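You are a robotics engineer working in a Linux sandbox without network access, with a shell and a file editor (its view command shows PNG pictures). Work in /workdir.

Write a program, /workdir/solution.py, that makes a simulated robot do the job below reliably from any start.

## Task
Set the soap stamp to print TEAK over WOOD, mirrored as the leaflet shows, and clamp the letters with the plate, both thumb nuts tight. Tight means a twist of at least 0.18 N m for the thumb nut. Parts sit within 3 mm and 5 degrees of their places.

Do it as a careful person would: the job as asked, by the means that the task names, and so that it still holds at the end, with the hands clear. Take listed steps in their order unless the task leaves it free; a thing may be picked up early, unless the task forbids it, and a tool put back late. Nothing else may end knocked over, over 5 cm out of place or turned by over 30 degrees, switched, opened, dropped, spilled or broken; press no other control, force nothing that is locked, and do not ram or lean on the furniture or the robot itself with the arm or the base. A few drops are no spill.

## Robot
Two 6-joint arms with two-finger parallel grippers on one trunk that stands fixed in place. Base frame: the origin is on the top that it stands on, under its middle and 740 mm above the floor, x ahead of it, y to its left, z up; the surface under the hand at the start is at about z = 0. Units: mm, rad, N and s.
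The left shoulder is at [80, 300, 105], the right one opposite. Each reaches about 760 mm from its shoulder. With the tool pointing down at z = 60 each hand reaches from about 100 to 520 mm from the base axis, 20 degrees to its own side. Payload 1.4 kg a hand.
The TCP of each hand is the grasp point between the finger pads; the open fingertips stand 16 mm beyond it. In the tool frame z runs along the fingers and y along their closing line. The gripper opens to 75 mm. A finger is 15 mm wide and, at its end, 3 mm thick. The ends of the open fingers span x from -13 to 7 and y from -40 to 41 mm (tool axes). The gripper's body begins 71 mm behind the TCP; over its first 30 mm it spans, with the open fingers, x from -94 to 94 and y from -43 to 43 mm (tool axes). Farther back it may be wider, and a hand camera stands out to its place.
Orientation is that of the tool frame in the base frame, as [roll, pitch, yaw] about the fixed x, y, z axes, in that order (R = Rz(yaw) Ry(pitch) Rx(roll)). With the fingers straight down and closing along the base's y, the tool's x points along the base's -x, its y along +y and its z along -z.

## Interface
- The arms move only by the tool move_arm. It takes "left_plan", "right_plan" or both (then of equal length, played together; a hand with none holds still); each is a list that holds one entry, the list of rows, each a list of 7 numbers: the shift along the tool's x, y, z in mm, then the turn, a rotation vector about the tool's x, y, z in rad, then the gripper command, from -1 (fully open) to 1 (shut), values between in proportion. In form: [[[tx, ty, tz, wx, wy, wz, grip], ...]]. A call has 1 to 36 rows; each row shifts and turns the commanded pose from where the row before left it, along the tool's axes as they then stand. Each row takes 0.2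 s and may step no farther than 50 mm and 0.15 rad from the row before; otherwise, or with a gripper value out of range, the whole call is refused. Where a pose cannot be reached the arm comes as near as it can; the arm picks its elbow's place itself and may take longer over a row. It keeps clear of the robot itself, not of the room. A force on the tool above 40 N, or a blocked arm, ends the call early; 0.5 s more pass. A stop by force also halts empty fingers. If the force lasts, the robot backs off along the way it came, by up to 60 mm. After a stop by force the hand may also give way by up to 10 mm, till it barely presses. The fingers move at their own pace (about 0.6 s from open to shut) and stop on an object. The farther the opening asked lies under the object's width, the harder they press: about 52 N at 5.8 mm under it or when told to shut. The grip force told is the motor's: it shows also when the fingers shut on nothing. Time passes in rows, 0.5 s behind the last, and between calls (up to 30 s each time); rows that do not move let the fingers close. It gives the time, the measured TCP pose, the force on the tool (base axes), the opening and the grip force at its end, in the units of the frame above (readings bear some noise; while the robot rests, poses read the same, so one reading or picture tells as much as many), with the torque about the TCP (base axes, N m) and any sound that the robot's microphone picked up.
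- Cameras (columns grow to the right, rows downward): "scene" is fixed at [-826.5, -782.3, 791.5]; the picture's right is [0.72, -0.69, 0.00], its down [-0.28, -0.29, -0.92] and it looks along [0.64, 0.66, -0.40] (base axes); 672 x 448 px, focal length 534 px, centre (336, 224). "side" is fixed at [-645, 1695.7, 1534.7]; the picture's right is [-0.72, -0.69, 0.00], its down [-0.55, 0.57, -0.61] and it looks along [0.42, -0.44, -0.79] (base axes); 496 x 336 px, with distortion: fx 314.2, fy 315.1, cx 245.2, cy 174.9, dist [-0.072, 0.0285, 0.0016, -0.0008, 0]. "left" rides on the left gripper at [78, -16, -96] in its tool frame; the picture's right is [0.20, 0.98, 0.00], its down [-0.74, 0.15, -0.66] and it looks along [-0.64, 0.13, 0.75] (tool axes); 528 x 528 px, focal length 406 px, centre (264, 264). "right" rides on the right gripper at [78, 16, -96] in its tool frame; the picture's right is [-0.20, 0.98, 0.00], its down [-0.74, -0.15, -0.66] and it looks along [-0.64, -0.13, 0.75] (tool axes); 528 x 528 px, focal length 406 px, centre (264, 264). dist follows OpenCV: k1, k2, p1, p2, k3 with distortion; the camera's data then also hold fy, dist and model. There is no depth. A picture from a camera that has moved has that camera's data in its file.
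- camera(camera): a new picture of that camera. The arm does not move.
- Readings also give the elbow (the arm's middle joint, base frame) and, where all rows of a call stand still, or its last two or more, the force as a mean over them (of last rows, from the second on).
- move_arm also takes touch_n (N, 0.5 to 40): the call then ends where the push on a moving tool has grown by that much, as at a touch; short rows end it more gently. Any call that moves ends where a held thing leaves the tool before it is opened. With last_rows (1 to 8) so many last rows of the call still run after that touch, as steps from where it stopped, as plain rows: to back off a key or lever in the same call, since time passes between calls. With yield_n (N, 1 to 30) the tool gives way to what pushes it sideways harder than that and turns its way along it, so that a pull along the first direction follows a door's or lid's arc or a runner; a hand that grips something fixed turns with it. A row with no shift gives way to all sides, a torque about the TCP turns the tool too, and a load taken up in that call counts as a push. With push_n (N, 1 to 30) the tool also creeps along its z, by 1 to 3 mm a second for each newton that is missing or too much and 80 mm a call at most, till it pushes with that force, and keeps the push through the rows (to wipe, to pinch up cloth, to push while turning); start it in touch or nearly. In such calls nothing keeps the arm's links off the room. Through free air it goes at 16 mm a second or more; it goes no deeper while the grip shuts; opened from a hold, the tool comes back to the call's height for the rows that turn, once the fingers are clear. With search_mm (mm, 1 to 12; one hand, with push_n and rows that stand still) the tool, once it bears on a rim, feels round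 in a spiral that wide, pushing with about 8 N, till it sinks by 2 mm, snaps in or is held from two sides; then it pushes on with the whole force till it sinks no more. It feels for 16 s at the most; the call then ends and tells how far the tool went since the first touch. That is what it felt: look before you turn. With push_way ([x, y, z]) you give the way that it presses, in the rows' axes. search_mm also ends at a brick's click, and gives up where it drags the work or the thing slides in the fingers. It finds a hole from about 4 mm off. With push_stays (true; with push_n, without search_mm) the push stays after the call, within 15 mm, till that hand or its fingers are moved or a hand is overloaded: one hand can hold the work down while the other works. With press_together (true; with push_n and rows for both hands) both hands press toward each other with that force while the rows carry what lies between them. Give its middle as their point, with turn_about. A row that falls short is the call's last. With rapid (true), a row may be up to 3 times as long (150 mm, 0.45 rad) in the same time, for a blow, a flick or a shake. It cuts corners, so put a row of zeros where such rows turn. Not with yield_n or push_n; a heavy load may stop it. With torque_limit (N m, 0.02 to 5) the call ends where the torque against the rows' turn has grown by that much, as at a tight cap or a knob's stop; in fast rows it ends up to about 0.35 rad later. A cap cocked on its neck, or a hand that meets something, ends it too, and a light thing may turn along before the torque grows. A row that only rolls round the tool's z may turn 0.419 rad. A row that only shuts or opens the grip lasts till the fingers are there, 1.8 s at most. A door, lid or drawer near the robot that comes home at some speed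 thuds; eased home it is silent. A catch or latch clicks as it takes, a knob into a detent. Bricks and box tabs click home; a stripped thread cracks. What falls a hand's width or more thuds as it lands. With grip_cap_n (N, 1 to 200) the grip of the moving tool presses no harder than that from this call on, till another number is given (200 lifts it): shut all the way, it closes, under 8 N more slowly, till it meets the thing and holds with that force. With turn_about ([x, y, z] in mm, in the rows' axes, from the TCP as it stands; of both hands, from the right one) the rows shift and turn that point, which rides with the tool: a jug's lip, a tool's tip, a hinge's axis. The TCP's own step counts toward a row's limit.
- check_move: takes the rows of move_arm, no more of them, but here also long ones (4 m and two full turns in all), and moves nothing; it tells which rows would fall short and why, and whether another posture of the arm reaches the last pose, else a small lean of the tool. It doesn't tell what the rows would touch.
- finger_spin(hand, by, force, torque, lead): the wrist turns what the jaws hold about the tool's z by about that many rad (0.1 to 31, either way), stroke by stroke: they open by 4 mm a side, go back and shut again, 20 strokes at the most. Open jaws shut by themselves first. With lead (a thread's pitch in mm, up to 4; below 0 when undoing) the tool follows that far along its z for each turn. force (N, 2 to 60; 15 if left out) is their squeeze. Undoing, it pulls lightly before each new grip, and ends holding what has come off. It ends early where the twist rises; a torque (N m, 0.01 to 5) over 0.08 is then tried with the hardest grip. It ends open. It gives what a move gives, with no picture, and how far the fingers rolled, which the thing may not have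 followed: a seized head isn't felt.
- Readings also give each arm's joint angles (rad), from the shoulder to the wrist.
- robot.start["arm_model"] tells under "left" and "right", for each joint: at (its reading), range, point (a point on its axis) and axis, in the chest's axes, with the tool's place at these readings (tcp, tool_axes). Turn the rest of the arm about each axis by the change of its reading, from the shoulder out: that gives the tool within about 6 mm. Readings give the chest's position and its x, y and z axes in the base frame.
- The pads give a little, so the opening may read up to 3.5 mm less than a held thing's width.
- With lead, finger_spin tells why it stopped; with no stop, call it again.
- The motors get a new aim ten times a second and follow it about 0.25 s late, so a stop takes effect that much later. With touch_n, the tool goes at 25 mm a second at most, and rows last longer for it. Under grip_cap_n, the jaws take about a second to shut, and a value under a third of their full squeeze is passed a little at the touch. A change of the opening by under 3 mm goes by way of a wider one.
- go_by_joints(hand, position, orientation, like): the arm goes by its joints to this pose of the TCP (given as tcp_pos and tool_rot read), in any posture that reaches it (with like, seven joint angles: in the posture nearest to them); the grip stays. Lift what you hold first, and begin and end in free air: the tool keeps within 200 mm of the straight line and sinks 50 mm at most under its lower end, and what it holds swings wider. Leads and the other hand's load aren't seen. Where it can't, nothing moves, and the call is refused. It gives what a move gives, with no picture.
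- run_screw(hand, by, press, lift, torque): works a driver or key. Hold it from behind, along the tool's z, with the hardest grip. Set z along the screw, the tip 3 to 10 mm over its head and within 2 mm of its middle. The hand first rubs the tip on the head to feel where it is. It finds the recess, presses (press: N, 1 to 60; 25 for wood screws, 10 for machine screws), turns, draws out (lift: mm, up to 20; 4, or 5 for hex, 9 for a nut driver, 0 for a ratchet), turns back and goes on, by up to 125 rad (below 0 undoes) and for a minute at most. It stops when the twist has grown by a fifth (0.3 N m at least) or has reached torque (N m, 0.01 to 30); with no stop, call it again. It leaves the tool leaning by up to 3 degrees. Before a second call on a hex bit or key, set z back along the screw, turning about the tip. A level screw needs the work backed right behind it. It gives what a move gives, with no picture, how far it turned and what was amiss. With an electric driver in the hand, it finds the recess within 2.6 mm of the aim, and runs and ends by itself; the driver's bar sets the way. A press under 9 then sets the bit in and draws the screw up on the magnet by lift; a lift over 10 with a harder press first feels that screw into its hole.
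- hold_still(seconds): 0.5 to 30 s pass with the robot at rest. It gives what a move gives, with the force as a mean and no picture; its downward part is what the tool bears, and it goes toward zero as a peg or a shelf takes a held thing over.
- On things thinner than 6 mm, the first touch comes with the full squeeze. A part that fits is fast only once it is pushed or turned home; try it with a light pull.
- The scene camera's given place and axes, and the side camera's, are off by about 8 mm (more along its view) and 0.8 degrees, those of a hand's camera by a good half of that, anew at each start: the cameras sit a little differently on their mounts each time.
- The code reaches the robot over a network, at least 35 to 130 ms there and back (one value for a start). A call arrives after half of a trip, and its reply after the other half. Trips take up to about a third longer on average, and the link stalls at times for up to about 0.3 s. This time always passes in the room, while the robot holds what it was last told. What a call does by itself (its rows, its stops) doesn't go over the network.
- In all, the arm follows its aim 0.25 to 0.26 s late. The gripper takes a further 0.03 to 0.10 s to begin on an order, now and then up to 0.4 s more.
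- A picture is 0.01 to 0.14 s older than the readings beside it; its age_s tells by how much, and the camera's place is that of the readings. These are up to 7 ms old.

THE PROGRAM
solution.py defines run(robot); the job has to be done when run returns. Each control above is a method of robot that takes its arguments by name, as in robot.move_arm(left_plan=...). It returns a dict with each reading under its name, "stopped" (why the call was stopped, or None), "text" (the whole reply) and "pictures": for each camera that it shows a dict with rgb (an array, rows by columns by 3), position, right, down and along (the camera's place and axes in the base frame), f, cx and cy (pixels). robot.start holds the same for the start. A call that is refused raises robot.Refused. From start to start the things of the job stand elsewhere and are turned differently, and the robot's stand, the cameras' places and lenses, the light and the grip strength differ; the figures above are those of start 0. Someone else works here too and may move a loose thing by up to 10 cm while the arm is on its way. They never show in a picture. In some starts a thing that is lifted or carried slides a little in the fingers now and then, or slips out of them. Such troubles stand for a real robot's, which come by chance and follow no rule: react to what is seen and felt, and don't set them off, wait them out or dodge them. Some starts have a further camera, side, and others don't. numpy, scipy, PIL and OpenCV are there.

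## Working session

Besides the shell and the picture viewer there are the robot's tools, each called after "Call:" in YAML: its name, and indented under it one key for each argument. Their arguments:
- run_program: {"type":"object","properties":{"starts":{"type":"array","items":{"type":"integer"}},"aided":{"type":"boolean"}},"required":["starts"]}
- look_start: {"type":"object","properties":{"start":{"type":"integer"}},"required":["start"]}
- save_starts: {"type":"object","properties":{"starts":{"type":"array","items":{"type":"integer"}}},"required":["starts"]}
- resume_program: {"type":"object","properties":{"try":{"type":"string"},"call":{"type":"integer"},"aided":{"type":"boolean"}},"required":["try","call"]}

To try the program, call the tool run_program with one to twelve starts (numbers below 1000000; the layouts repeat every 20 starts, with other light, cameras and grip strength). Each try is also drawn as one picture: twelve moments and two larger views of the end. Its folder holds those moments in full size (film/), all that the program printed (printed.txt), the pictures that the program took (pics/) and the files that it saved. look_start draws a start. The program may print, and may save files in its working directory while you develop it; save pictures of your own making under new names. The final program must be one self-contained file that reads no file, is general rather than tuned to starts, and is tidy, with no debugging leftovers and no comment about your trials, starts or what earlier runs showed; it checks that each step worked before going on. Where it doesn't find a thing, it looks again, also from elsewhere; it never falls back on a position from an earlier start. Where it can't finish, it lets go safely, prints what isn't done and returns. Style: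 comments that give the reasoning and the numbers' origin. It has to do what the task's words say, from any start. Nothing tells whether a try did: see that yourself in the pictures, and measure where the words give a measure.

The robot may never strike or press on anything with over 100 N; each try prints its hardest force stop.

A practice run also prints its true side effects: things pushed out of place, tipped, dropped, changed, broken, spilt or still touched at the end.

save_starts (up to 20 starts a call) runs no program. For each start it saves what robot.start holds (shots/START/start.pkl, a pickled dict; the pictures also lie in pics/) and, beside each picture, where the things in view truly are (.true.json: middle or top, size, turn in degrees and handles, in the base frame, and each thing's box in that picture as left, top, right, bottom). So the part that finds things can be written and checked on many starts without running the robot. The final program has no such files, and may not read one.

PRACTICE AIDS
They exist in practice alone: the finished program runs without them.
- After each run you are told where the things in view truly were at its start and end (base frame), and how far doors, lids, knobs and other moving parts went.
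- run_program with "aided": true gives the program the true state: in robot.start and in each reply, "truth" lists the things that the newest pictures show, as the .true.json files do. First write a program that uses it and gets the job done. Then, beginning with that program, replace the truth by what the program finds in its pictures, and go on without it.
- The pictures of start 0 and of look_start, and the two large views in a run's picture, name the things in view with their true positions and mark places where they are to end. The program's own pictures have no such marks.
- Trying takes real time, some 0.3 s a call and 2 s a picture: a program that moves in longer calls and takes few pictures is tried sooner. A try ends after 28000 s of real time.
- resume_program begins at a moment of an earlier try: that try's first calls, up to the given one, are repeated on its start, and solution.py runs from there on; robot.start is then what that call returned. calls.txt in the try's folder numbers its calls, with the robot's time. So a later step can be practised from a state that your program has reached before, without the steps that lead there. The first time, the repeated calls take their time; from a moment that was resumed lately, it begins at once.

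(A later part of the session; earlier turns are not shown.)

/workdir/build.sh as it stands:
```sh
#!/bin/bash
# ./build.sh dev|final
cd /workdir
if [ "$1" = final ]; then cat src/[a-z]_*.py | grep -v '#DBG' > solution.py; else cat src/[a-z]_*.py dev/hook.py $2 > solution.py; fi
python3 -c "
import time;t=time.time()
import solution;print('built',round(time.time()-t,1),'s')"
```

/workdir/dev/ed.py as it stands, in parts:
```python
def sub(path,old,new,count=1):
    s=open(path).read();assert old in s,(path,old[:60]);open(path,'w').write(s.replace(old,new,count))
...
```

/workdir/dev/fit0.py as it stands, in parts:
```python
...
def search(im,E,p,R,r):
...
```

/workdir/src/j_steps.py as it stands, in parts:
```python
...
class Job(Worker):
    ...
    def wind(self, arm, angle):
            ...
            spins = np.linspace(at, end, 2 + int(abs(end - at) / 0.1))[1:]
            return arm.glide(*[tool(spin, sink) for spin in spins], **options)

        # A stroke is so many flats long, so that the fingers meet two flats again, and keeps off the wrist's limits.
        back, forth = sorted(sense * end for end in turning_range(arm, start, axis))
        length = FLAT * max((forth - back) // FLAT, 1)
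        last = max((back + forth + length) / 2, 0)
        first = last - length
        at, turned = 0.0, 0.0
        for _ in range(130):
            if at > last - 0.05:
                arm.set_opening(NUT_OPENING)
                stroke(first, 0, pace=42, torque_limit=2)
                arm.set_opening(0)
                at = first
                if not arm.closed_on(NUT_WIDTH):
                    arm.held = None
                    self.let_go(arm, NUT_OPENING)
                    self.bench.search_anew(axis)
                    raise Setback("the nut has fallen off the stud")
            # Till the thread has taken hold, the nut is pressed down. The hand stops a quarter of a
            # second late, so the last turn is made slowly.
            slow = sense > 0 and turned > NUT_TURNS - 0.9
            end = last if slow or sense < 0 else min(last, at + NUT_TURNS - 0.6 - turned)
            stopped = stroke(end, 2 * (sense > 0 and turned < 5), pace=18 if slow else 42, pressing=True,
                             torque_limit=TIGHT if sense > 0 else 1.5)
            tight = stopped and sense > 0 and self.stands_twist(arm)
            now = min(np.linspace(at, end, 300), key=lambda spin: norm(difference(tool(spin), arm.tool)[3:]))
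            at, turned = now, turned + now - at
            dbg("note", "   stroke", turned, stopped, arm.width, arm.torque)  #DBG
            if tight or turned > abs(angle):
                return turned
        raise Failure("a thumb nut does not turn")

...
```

View /workdir/pics/m.png

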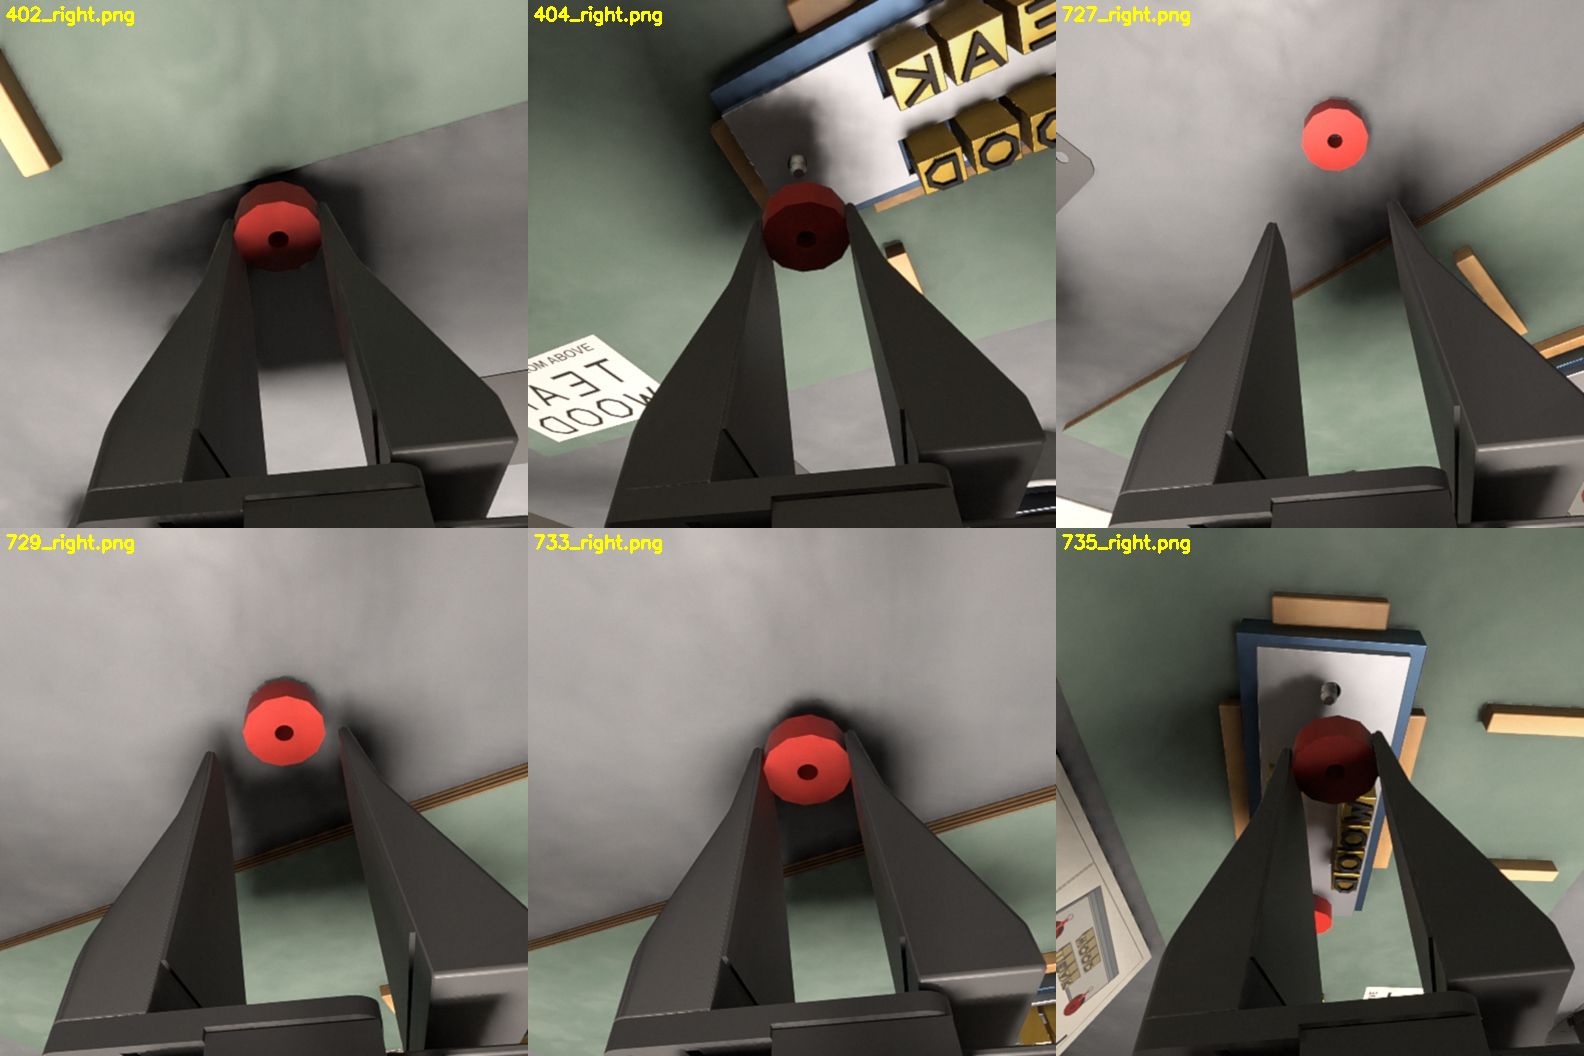

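```bash
cd /workdir; grep -n camera runs/026_start203/calls.txt | tail -7; awk 'NR>=660 && NR<=716{printf "%s:%.1f%s ", $1,$2-p,($4=="camera"?"C":"")} {p=$2} END{print ""}' runs/026_start203/calls.txt; for s in 200 201 202 204 205 206 207 208 209 210 211; do echo $s $(wc -c < runs/026_start$s/printed.txt); done; ls runs/026_start202/pics | tail -12; cat dev/x_drop.py
```

```text
354:354 653.5 s camera
358:358 657.6 s camera
360:360 662.1 s camera
671:671 1255.6 s camera
673:673 1258.0 s camera
677:677 1262.7 s camera
679:679 1269.4 s camera
660:1.2 661:2.6 662:1.1 663:1.5 664:1.8 665:3.3 666:1.8 667:1.7 668:1.0 669:1.5 670:6.4 671:0.2C 672:2.3 673:0.1C 674:2.1 675:1.1 676:1.2 677:0.3C 678:6.5 679:0.2C 680:1.3 681:3.7 682:1.6 683:1.5 684:6.4 685:1.1 686:7.8 687:1.1 688:7.9 689:1.0 690:7.9 691:1.1 692:7.8 693:1.4 694:7.9 695:1.1 696:7.8 697:1.1 698:7.9 699:1.4 700:8.0 701:1.1 702:7.9 703:1.1 704:7.9 705:1.1 706:7.9 707:1.0 708:7.9 709:1.2 710:1.1 711:1.1 712:1.2 713:1.1 714:1.2 715:1.1 716:1.2 
200 0
201 0
202 0
204 0
205 0
206 0
207 0
208 0
209 0
210 0
211 0
585_left.json
585_left.png
587_left.json
587_left.png
595_right.json
595_right.png
597_right.json
597_right.png
601_right.json
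601_right.png
603_right.json
603_right.png

# ---- dev only: lets parts fall in mid-carry to exercise the recovery ----
SKIP_LETTERS=True;DROPS={'red':3,'steel':1,'brass':0}
_rng=np.random.default_rng(int(time.time()*1000+os.getpid())%2**31)
_go=Worker.go
def _go2(s,arm,tool):
    c=arm.held and arm.held.shape.colour
    if c and DROPS[c]>0 and not arm.dropped:
        way=arm.route(tool)
        if way:
            DROPS[c]-=1;n=max(2,int(len(way)*_rng.uniform(.15,.95)))
            arm.send(arm.rows_through([forward(arm.side,j) for j in way[:n]],30))
            if c=='red' and DROPS[c]<2:
                for k in range(60):
                    t=shifted(arm.tool,(150-arm.tool[2,3])*Z)@pose(rotation=turn(_rng.choice([-1,1])*_rng.uniform(50,110-k)*DEG*Y))
                    js=np.linspace(arm.joints_for(shifted(arm.tool,(150-arm.tool[2,3])*Z)),arm.joints_for(t),15);room=s.bench.obstacles()
                    if arm.margin(t)>.05 and all(room(placed(arm.tool_at(j),arm.outline()))>10 for j in js):
                        arm.send(arm.rows_through([forward(arm.side,j) for j in js],30));break
            P('FORCED DROP',c,arm.tool[:3,3].round(),arm.tool[:3,2].round(2))
            o=float(np.clip(1-(arm.width+10)/37.5,-1,1))
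            arm.send([[0]*6+[o]]);arm.send([[0]*6+[1.]])
            raise Setback('forced drop')
    return _go(s,arm,tool)
Worker.go=_go2
if SKIP_LETTERS:
    def _work(self):
        self.survey();self.persist(self.set_plate, self.plate_goal())
        for side in (-1, 1): self.persist(self.set_nut, self.nut_goal(side), side)
    Job.work=_work
    NUT_TURNS+=2*np.pi
```

```bash
cd /workdir; cat > solution.py <<'EOF'
import numpy as np
def show(tag,o):
    print(tag,'stop',o.get('stopped'),'j',np.round(np.degrees(o['right_joint angles']),1).tolist(),'p',o['right_tcp_pos'],'f',o['right_ft_force'],'t',o['right_torque'],'w',o['right_width'])
    ex=[l for l in o['text'].split('\n') if not l.startswith(('time:','left_','right_','chest')) and l.strip()]
    if ex: print('   ',' / '.join(ex)[:400])
def run(robot):
    show('start',robot.start)
    z=[0]*6+[1.]
    show('still',robot.move_arm(right_plan=[[z,z]]))
    for k in range(3): show('fwd',robot.move_arm(right_plan=[[[0,0,0,0,0,.02,1.],z,z]]))
    for k in range(4): show('back',robot.move_arm(right_plan=[[[0,0,0,0,0,-.04,1.],z,z]]))
    show('open',robot.move_arm(right_plan=[[[0]*6+[0.04]]]))
    robot.camera(camera='right')
EOF
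```

```text
(no output)
```

Call:
resume_program:
  try: "026_start203"
  call: 708

```text
start 203: the program ran to its end; ended at 1403 s after 10 calls; force stops 0; side effects: none; picture: runs/027_start203/film.png
truly, at the start (base frame, mm): letter t block middle [347.0, -255.0, 26.0], turned 160.0 degrees; letter e block middle [205.0, 91.0, 17.0], turned -33.0 degrees; letter a block middle [502.0, 5.0, 26.0], turned -171.0 degrees; letter k block middle [343.0, 227.0, 26.0], turned -103.0 degrees; letter w block middle [462.0, 327.0, 26.0], turned -147.0 degrees; letter o block middle [181.0, 47.0, 9.0], turned -100.0 degrees; letter d block middle [291.0, -313.0, 26.0], turned -126.0 degrees; keeper plate middle [282.0, -30.0, 22.0], turned -90.0 degrees; thumb nut middle [205.0, -155.0, 10.0], turned 39.0 degrees; thumb nut middle [149.0, -99.0, 8.0], turned -89.0 degrees; letter n block middle [452.0, -305.0, 26.0], turned -90.0 degrees; letter i block middle [387.0, 245.0, 26.0], turned 90.0 degrees; letter l block middle [452.0, 190.0, 26.0], turned -90.0 degrees; type holder middle [397.0, -30.0, 24.0], turned -90.0 degrees; stamp board middle [367.0, -30.0, 10.0], turned -90.0 degrees; leaflet middle [632.0, -30.0, 133.0], turned -90.0 degrees
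truly, at the end (base frame, mm): letter t block middle [414.0, -57.0, 34.0], turned -91.0 degrees; letter e block middle [414.0, -40.0, 34.0], turned -90.0 degrees; letter a block middle [414.0, -21.0, 34.0], turned -91.0 degrees; letter k block middle [415.0, -4.0, 34.0], turned -90.0 degrees; letter w block middle [380.0, -57.0, 34.0], turned -91.0 degrees; letter o block middle [381.0, -39.0, 34.0], turned -91.0 degrees; letter o block middle [381.0, -21.0, 34.0], turned 89.0 degrees; letter d block middle [381.0, -3.0, 34.0], turned -91.0 degrees; keeper plate middle [397.0, -30.0, 28.0], turned -91.0 degrees; thumb nut middle [398.0, 44.0, 38.0], turned -14.0 degrees; thumb nut middle [397.0, -104.0, 40.0], turned -132.0 degrees; type holder middle [397.0, -30.0, 24.0], turned -91.0 degrees; stamp board middle [367.0, -30.0, 10.0], turned -90.0 degrees; letter n block middle [452.0, -305.0, 26.0], turned -90.0 degrees; leaflet middle [632.0, -30.0, 133.0], turned -90.0 degrees; letter i block middle [387.0, 245.0, 26.0], turned 90.0 degrees
start stop None j [23.0, 23.5, 0.0, 92.0, 63.6, 88.3, 110.3] p [402.2, -104.5, 57.4] f [1.6, 1.1, 0.0] t [-0.02, 0.09, 0.05] w 26.7
    right joints allow a turn about the tool's z of: [0.0, -4.189]
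still stop None j [23.0, 23.5, 0.0, 92.0, 63.5, 88.3, 110.3] p [402.2, -104.5, 57.4] f [2.6, 1.2, 0.2] t [0.06, -0.07, -0.01] w 26.7
    right joints allow a turn about the tool's z of: [0.0, -4.189]
fwd stop None j [23.1, 23.2, 0.0, 92.5, 63.3, 88.2, 111.7] p [402.1, -104.5, 57.6] f [1.6, 1.2, 0.2] t [0.02, -0.01, -0.02] w 26.7
    right joints allow a turn about the tool's z of: [0.0, -4.189]
fwd stop None j [23.0, 23.0, 0.0, 92.7, 63.2, 88.2, 112.7] p [402.4, -105.0, 57.4] f [0.2, -0.2, -0.4] t [0.01, -0.3, 0.02] w 26.7
    right joints allow a turn about the tool's z of: [0.0, -4.189]
fwd stop None j [23.2, 23.0, 0.0, 92.6, 63.5, 88.3, 113.8] p [402.1, -104.3, 57.6] f [0.0, -0.3, -1.4] t [0.18, -0.23, 0.05] w 26.7
    right joints allow a turn about the tool's z of: [0.0, -4.189]
back stop None j [23.1, 23.1, 0.0, 92.6, 63.3, 88.4, 112.6] p [402.3, -104.7, 57.3] f [-0.6, 0.5, -2.1] t [-0.01, 0.08, 0.0] w 26.7
    right joints allow a turn about the tool's z of: [0.0, -4.189]
back stop None j [23.0, 23.2, 0.0, 92.4, 63.2, 88.4, 110.5] p [402.3, -104.9, 57.3] f [-0.7, -1.4, -1.8] t [0.07, 0.21, -0.07] w 26.7
    right joints allow a turn about the tool's z of: [0.0, -4.014]
back stop None j [22.9, 23.9, 0.0, 91.4, 63.7, 88.5, 107.5] p [402.5, -104.8, 57.2] f [-3.8, 0.0, -1.2] t [0.17, -0.24, -0.03] w 26.7
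    right joints allow a turn about the tool's z of: [0.175, -4.014]
back stop None j [22.8, 24.0, 0.0, 91.2, 63.5, 88.5, 105.5] p [402.7, -105.0, 56.8] f [-2.0, 0.0, 0.2] t [0.01, 0.08, -0.03] w 26.7
    right joints allow a turn about the tool's z of: [0.175, -4.014]
open stop None j [22.9, 24.2, 0.0, 90.7, 63.8, 88.6, 105.5] p [403.5, -104.2, 58.4] f [-1.2, -0.9, 0.0] t [0.02, 0.0, -0.04] w 35.7
    right joints allow a turn about the tool's z of: [0.175, -4.014]
```

```bash
cd /workdir; cp /tmp/final_026.py solution.py; cat > /tmp/t13.py <<'EOF'
import glob,re,numpy as np
allv=[]
for f in sorted(glob.glob('runs/02[2345]_start*/log.txt')):
    rows=[];prev=None
    for l in open(f):
        m=re.search(r'stroke (-?[\d.]+) (True|False)',l)
        if m:
            t=float(m[1])
            if prev is not None and t>prev and m[2]=='False' and t<35.5:
                inc=t-prev;n=round(inc/(np.pi/6));rows.append((n,round(np.degrees(n*np.pi/6-inc),1)))
            prev=t
        elif 'stud' in l: 
            if prev is not None and rows: rows.append(None)
            prev=None
    out=[];cur=[]
    for r in rows+[None]:
        if r is None:
            if cur: a=np.array(cur);out.append('n%d short %.1f..%.1f'%(np.median(a[:,0]),a[:,1].min(),a[:,1].max()));allv+=list(a[:,1])
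            cur=[]
        else: cur.append(r)
    print(f[5:-8],' | '.join(out))
print(np.percentile(allv,[1,10,50,90,99,100]))
EOF
python3 /tmp/t13.py
```

```text
022_start80 n7 short -0.3..1.4 | n7 short -0.3..0.9
022_start81 n7 short -0.3..0.9 | n2 short 0.4..1.0
022_start82 n2 short 0.4..1.0 | n7 short -0.3..0.9
022_start83 n1 short -0.4..1.4 | n7 short 0.3..0.9
022_start88 n7 short -0.3..0.9 | n7 short -0.3..0.9
022_start89 n7 short -0.3..0.9 | n7 short 0.3..0.9
022_start90 n7 short 0.3..0.9 | n1 short 0.2..1.4
022_start91 n7 short -0.3..0.9 | n2 short -0.2..1.0
022_start94 n1 short -0.4..1.4 | n7 short 0.3..1.4
022_start95 n7 short -0.3..0.9 | n7 short -0.3..0.9
022_start96 n2 short -0.2..1.6 | n7 short 0.3..0.9
022_start98 
023_start100 
023_start104 n7 short -0.3..0.9 | n1 short -0.4..1.4
023_start105 n2 short -0.2..1.0 | n7 short -0.3..0.9
023_start106 n7 short 0.3..1.4 | n7 short -0.3..0.9
023_start107 
023_start109 n7 short -0.3..0.9 | n7 short -0.3..0.9
023_start112 n7 short -0.3..1.4 | n8 short -0.1..1.6
023_start113 n1 short -0.4..1.4 | n7 short -0.3..0.9
023_start114 
023_start117 n7 short -0.3..0.9 | n1 short -0.4..1.4
023_start118 n7 short -0.3..0.9 | n7 short -0.3..0.9
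023_start119 n7 short -0.3..0.9 | n7 short 0.3..1.4
024_start120 n8 short -0.1..1.1 | n8 short -0.1..1.1
024_start121 n8 short -0.1..1.1 | n2 short 0.4..1.0
024_start122 n2 short -0.2..1.0 | n8 short 0.5..1.1
024_start123 
024_start124 
024_start127 
024_start128 
024_start130 n8 short 0.5..1.6 | n2 short 0.4..1.6
024_start134 n8 short 0.5..1.6 | n8 short 0.5..1.6
024_start135 n8 short -0.1..1.1 | n8 short -0.1..1.1
024_start138 
024_start139 
025_start105 n3 short 0.0..1.2 | n8 short -0.1..1.1
025_start120 n8 short 0.5..1.6 | n8 short -0.1..1.1
025_start124 n8 short -0.1..1.1 | n2 short -0.2..1.0
025_start134 n8 short -0.1..1.6 | n8 short -0.1..1.1
025_start138 n8 short -0.1..1.1 | n2 short 0.4..1.0
025_start141 n8 short -0.1..1.1 | n2 short -0.2..1.0
025_start142 n2 short -0.2..1.0 | n8 short 0.5..1.1
025_start143 n2 short -0.2..2.1 | n8 short 0.5..2.2
025_start148 n8 short 0.5..1.1 | n8 short -0.1..1.1
025_start149 n8 short -0.1..1.1 | n8 short -0.1..1.1
025_start151 n8 short 0.5..1.1 | n2 short -0.2..1.6
025_start94 n8 short -0.1..1.1 | n8 short 0.5..1.1
[-0.4  0.2  0.5  1.1  1.6  2.2]
```

```bash
cd /workdir; python3 - <<'EOF'
exec(open('dev/ed.py').read())
sub('src/j_steps.py','''        at, turned = 0.0, 0.0
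        for _ in range(130):
            if at > last - 0.05:
''','''        at, turned, played_out = 0.0, 0.0, False
        for _ in range(130):
            # The wrist may rest some degrees short of its command, so a stroke is also over when that is.
            if played_out or at > last - 0.05:
''')
sub('src/j_steps.py','''            at, turned = now, turned + now - at
''','''            at, turned, played_out = now, turned + now - at, end == last and not stopped
''')
sub('src/j_steps.py','''            # The wrist may rest some degrees short of its command, so a stroke is also over when that is.
''','''            # The wrist may come to rest some degrees short, so a stroke is over once it is played to its end.
''')
EOF
./build.sh final; awk 'length>120' solution.py; sed -n '/def wind/,/def stands_twist/p' solution.py; python3 - <<'EOF'
import cv2,numpy as np,glob
fs=sorted(glob.glob('runs/026_start202/pics/*.png'))
fs=[fs[-1],fs[-5],fs[-9]]
ims=[cv2.putText(cv2.imread(f)[::-1,::-1].copy(),f.split('/')[-1],(5,20),0,.6,(0,255,255),2) for f in fs]
cv2.imwrite('pics/m.png',np.hstack(ims))
EOF
```

```text
built 1.2 s
    def wind(self, arm, angle):
        """Turns the nut stroke by stroke, by that angle (clockwise) or till it is tight. Returns how far."""
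        axis, start, sense = arm.load[:3, 3], arm.tool, np.sign(angle)

        def tool(spin, sink=0.0):
            return shifted(turn_about(axis, -sense * spin * Z) @ start, -sink * Z)

        def stroke(end, pressed, **options):
            sink = sense * min(turned, NUT_TURNS) * THREAD / (2 * np.pi) + pressed
            spins = np.linspace(at, end, 2 + int(abs(end - at) / 0.1))[1:]
            return arm.glide(*[tool(spin, sink) for spin in spins], **options)

        # A stroke is so many flats long, so that the fingers meet two flats again, and keeps off the wrist's limits.
        back, forth = sorted(sense * end for end in turning_range(arm, start, axis))
        length = FLAT * max((forth - back) // FLAT, 1)
        last = max((back + forth + length) / 2, 0)
        first = last - length
        at, turned, played_out = 0.0, 0.0, False
        for _ in range(130):
            # The wrist may come to rest some degrees short, so a stroke is over once it is played to its end.
            if played_out or at > last - 0.05:
                arm.set_opening(NUT_OPENING)
                stroke(first, 0, pace=42, torque_limit=2)
                arm.set_opening(0)
                at = first
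                if not arm.closed_on(NUT_WIDTH):
                    arm.held = None
                    self.let_go(arm, NUT_OPENING)
                    self.bench.search_anew(axis)
                    raise Setback("the nut has fallen off the stud")
            # Till the thread has taken hold, the nut is pressed down. The hand stops a quarter of a
            # second late, so the last turn is made slowly.
            slow = sense > 0 and turned > NUT_TURNS - 0.9
            end = last if slow or sense < 0 else min(last, at + NUT_TURNS - 0.6 - turned)
            stopped = stroke(end, 2 * (sense > 0 and turned < 5), pace=18 if slow else 42, pressing=True,
                             torque_limit=TIGHT if sense > 0 else 1.5)
            tight = stopped and sense > 0 and self.stands_twist(arm)
            now = min(np.linspace(at, end, 300), key=lambda spin: norm(difference(tool(spin), arm.tool)[3:]))
            at, turned, played_out = now, turned + now - at, end == last and not stopped
            if tight or turned > abs(angle):
                return turned
        raise Failure("a thumb nut does not turn")

    @staticmethod
    def stands_twist(arm):
```

View /workdir/pics/m.png

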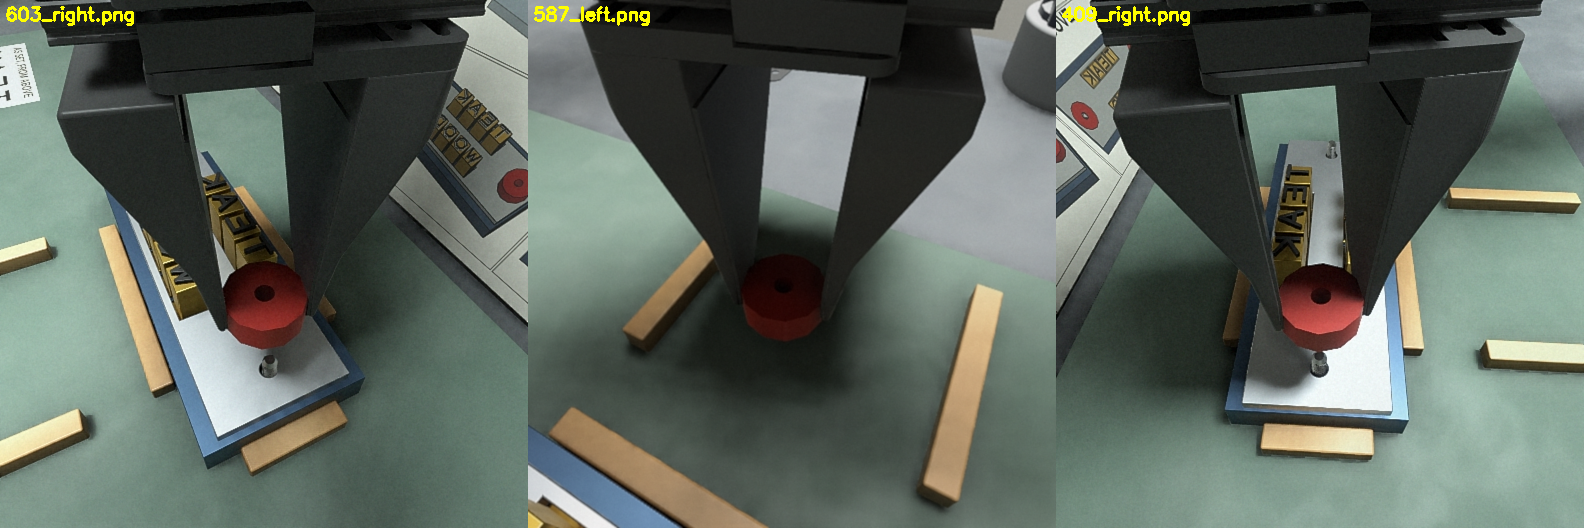

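```bash
cd /workdir; python3 - <<'EOF'
import cv2,numpy as np,glob
fs=sorted(glob.glob('runs/026_start202/pics/*.png'))[-30:-9]
ims=[cv2.putText(cv2.resize(cv2.imread(f)[::-1,::-1],(220,220)),f.split('/')[-1][:3],(5,20),0,.6,(0,255,255),2) for f in fs]
cv2.imwrite('pics/m.png',np.vstack([np.hstack(ims[i:i+7]) for i in (0,7,14)]))
EOF
```

```text
(no output)
```

View /workdir/pics/m.png

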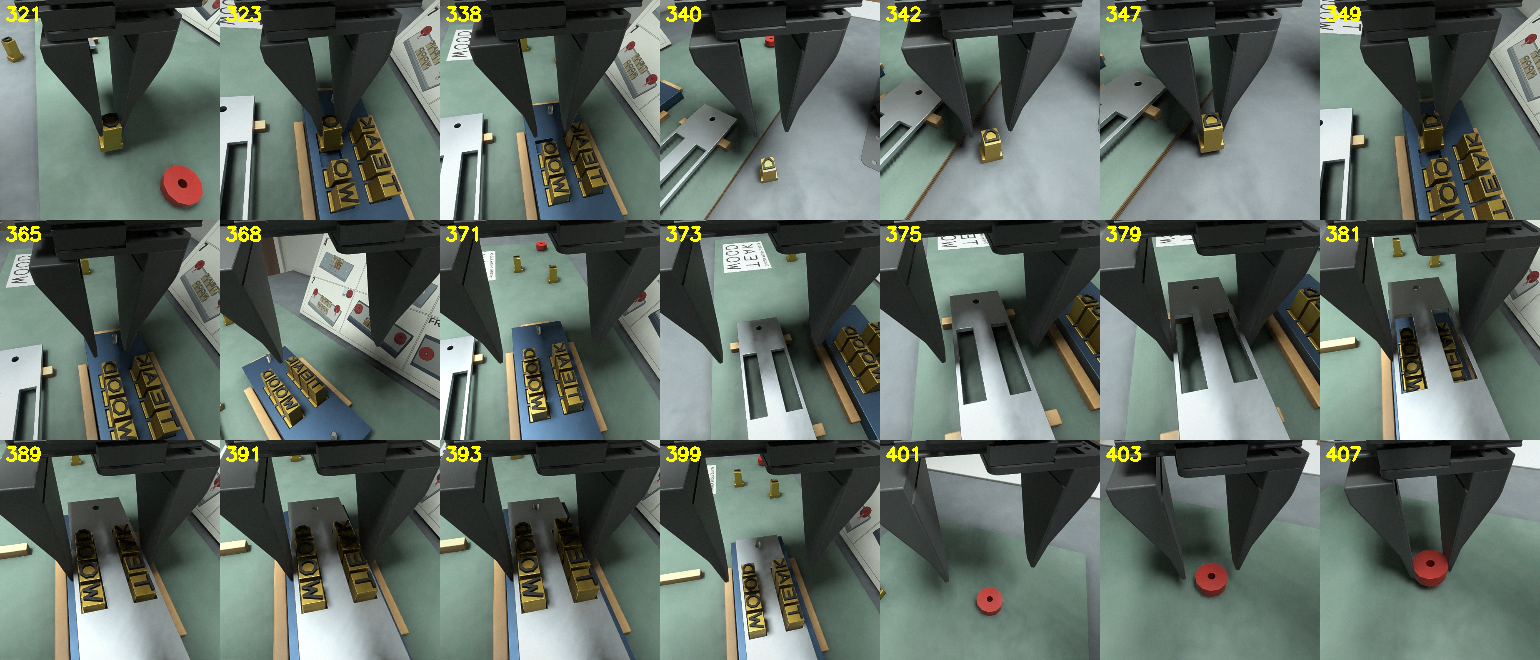

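```bash
cd /workdir; ./build.sh final; cp solution.py /tmp/final_028.py
```

```text
built 0.9 s
```

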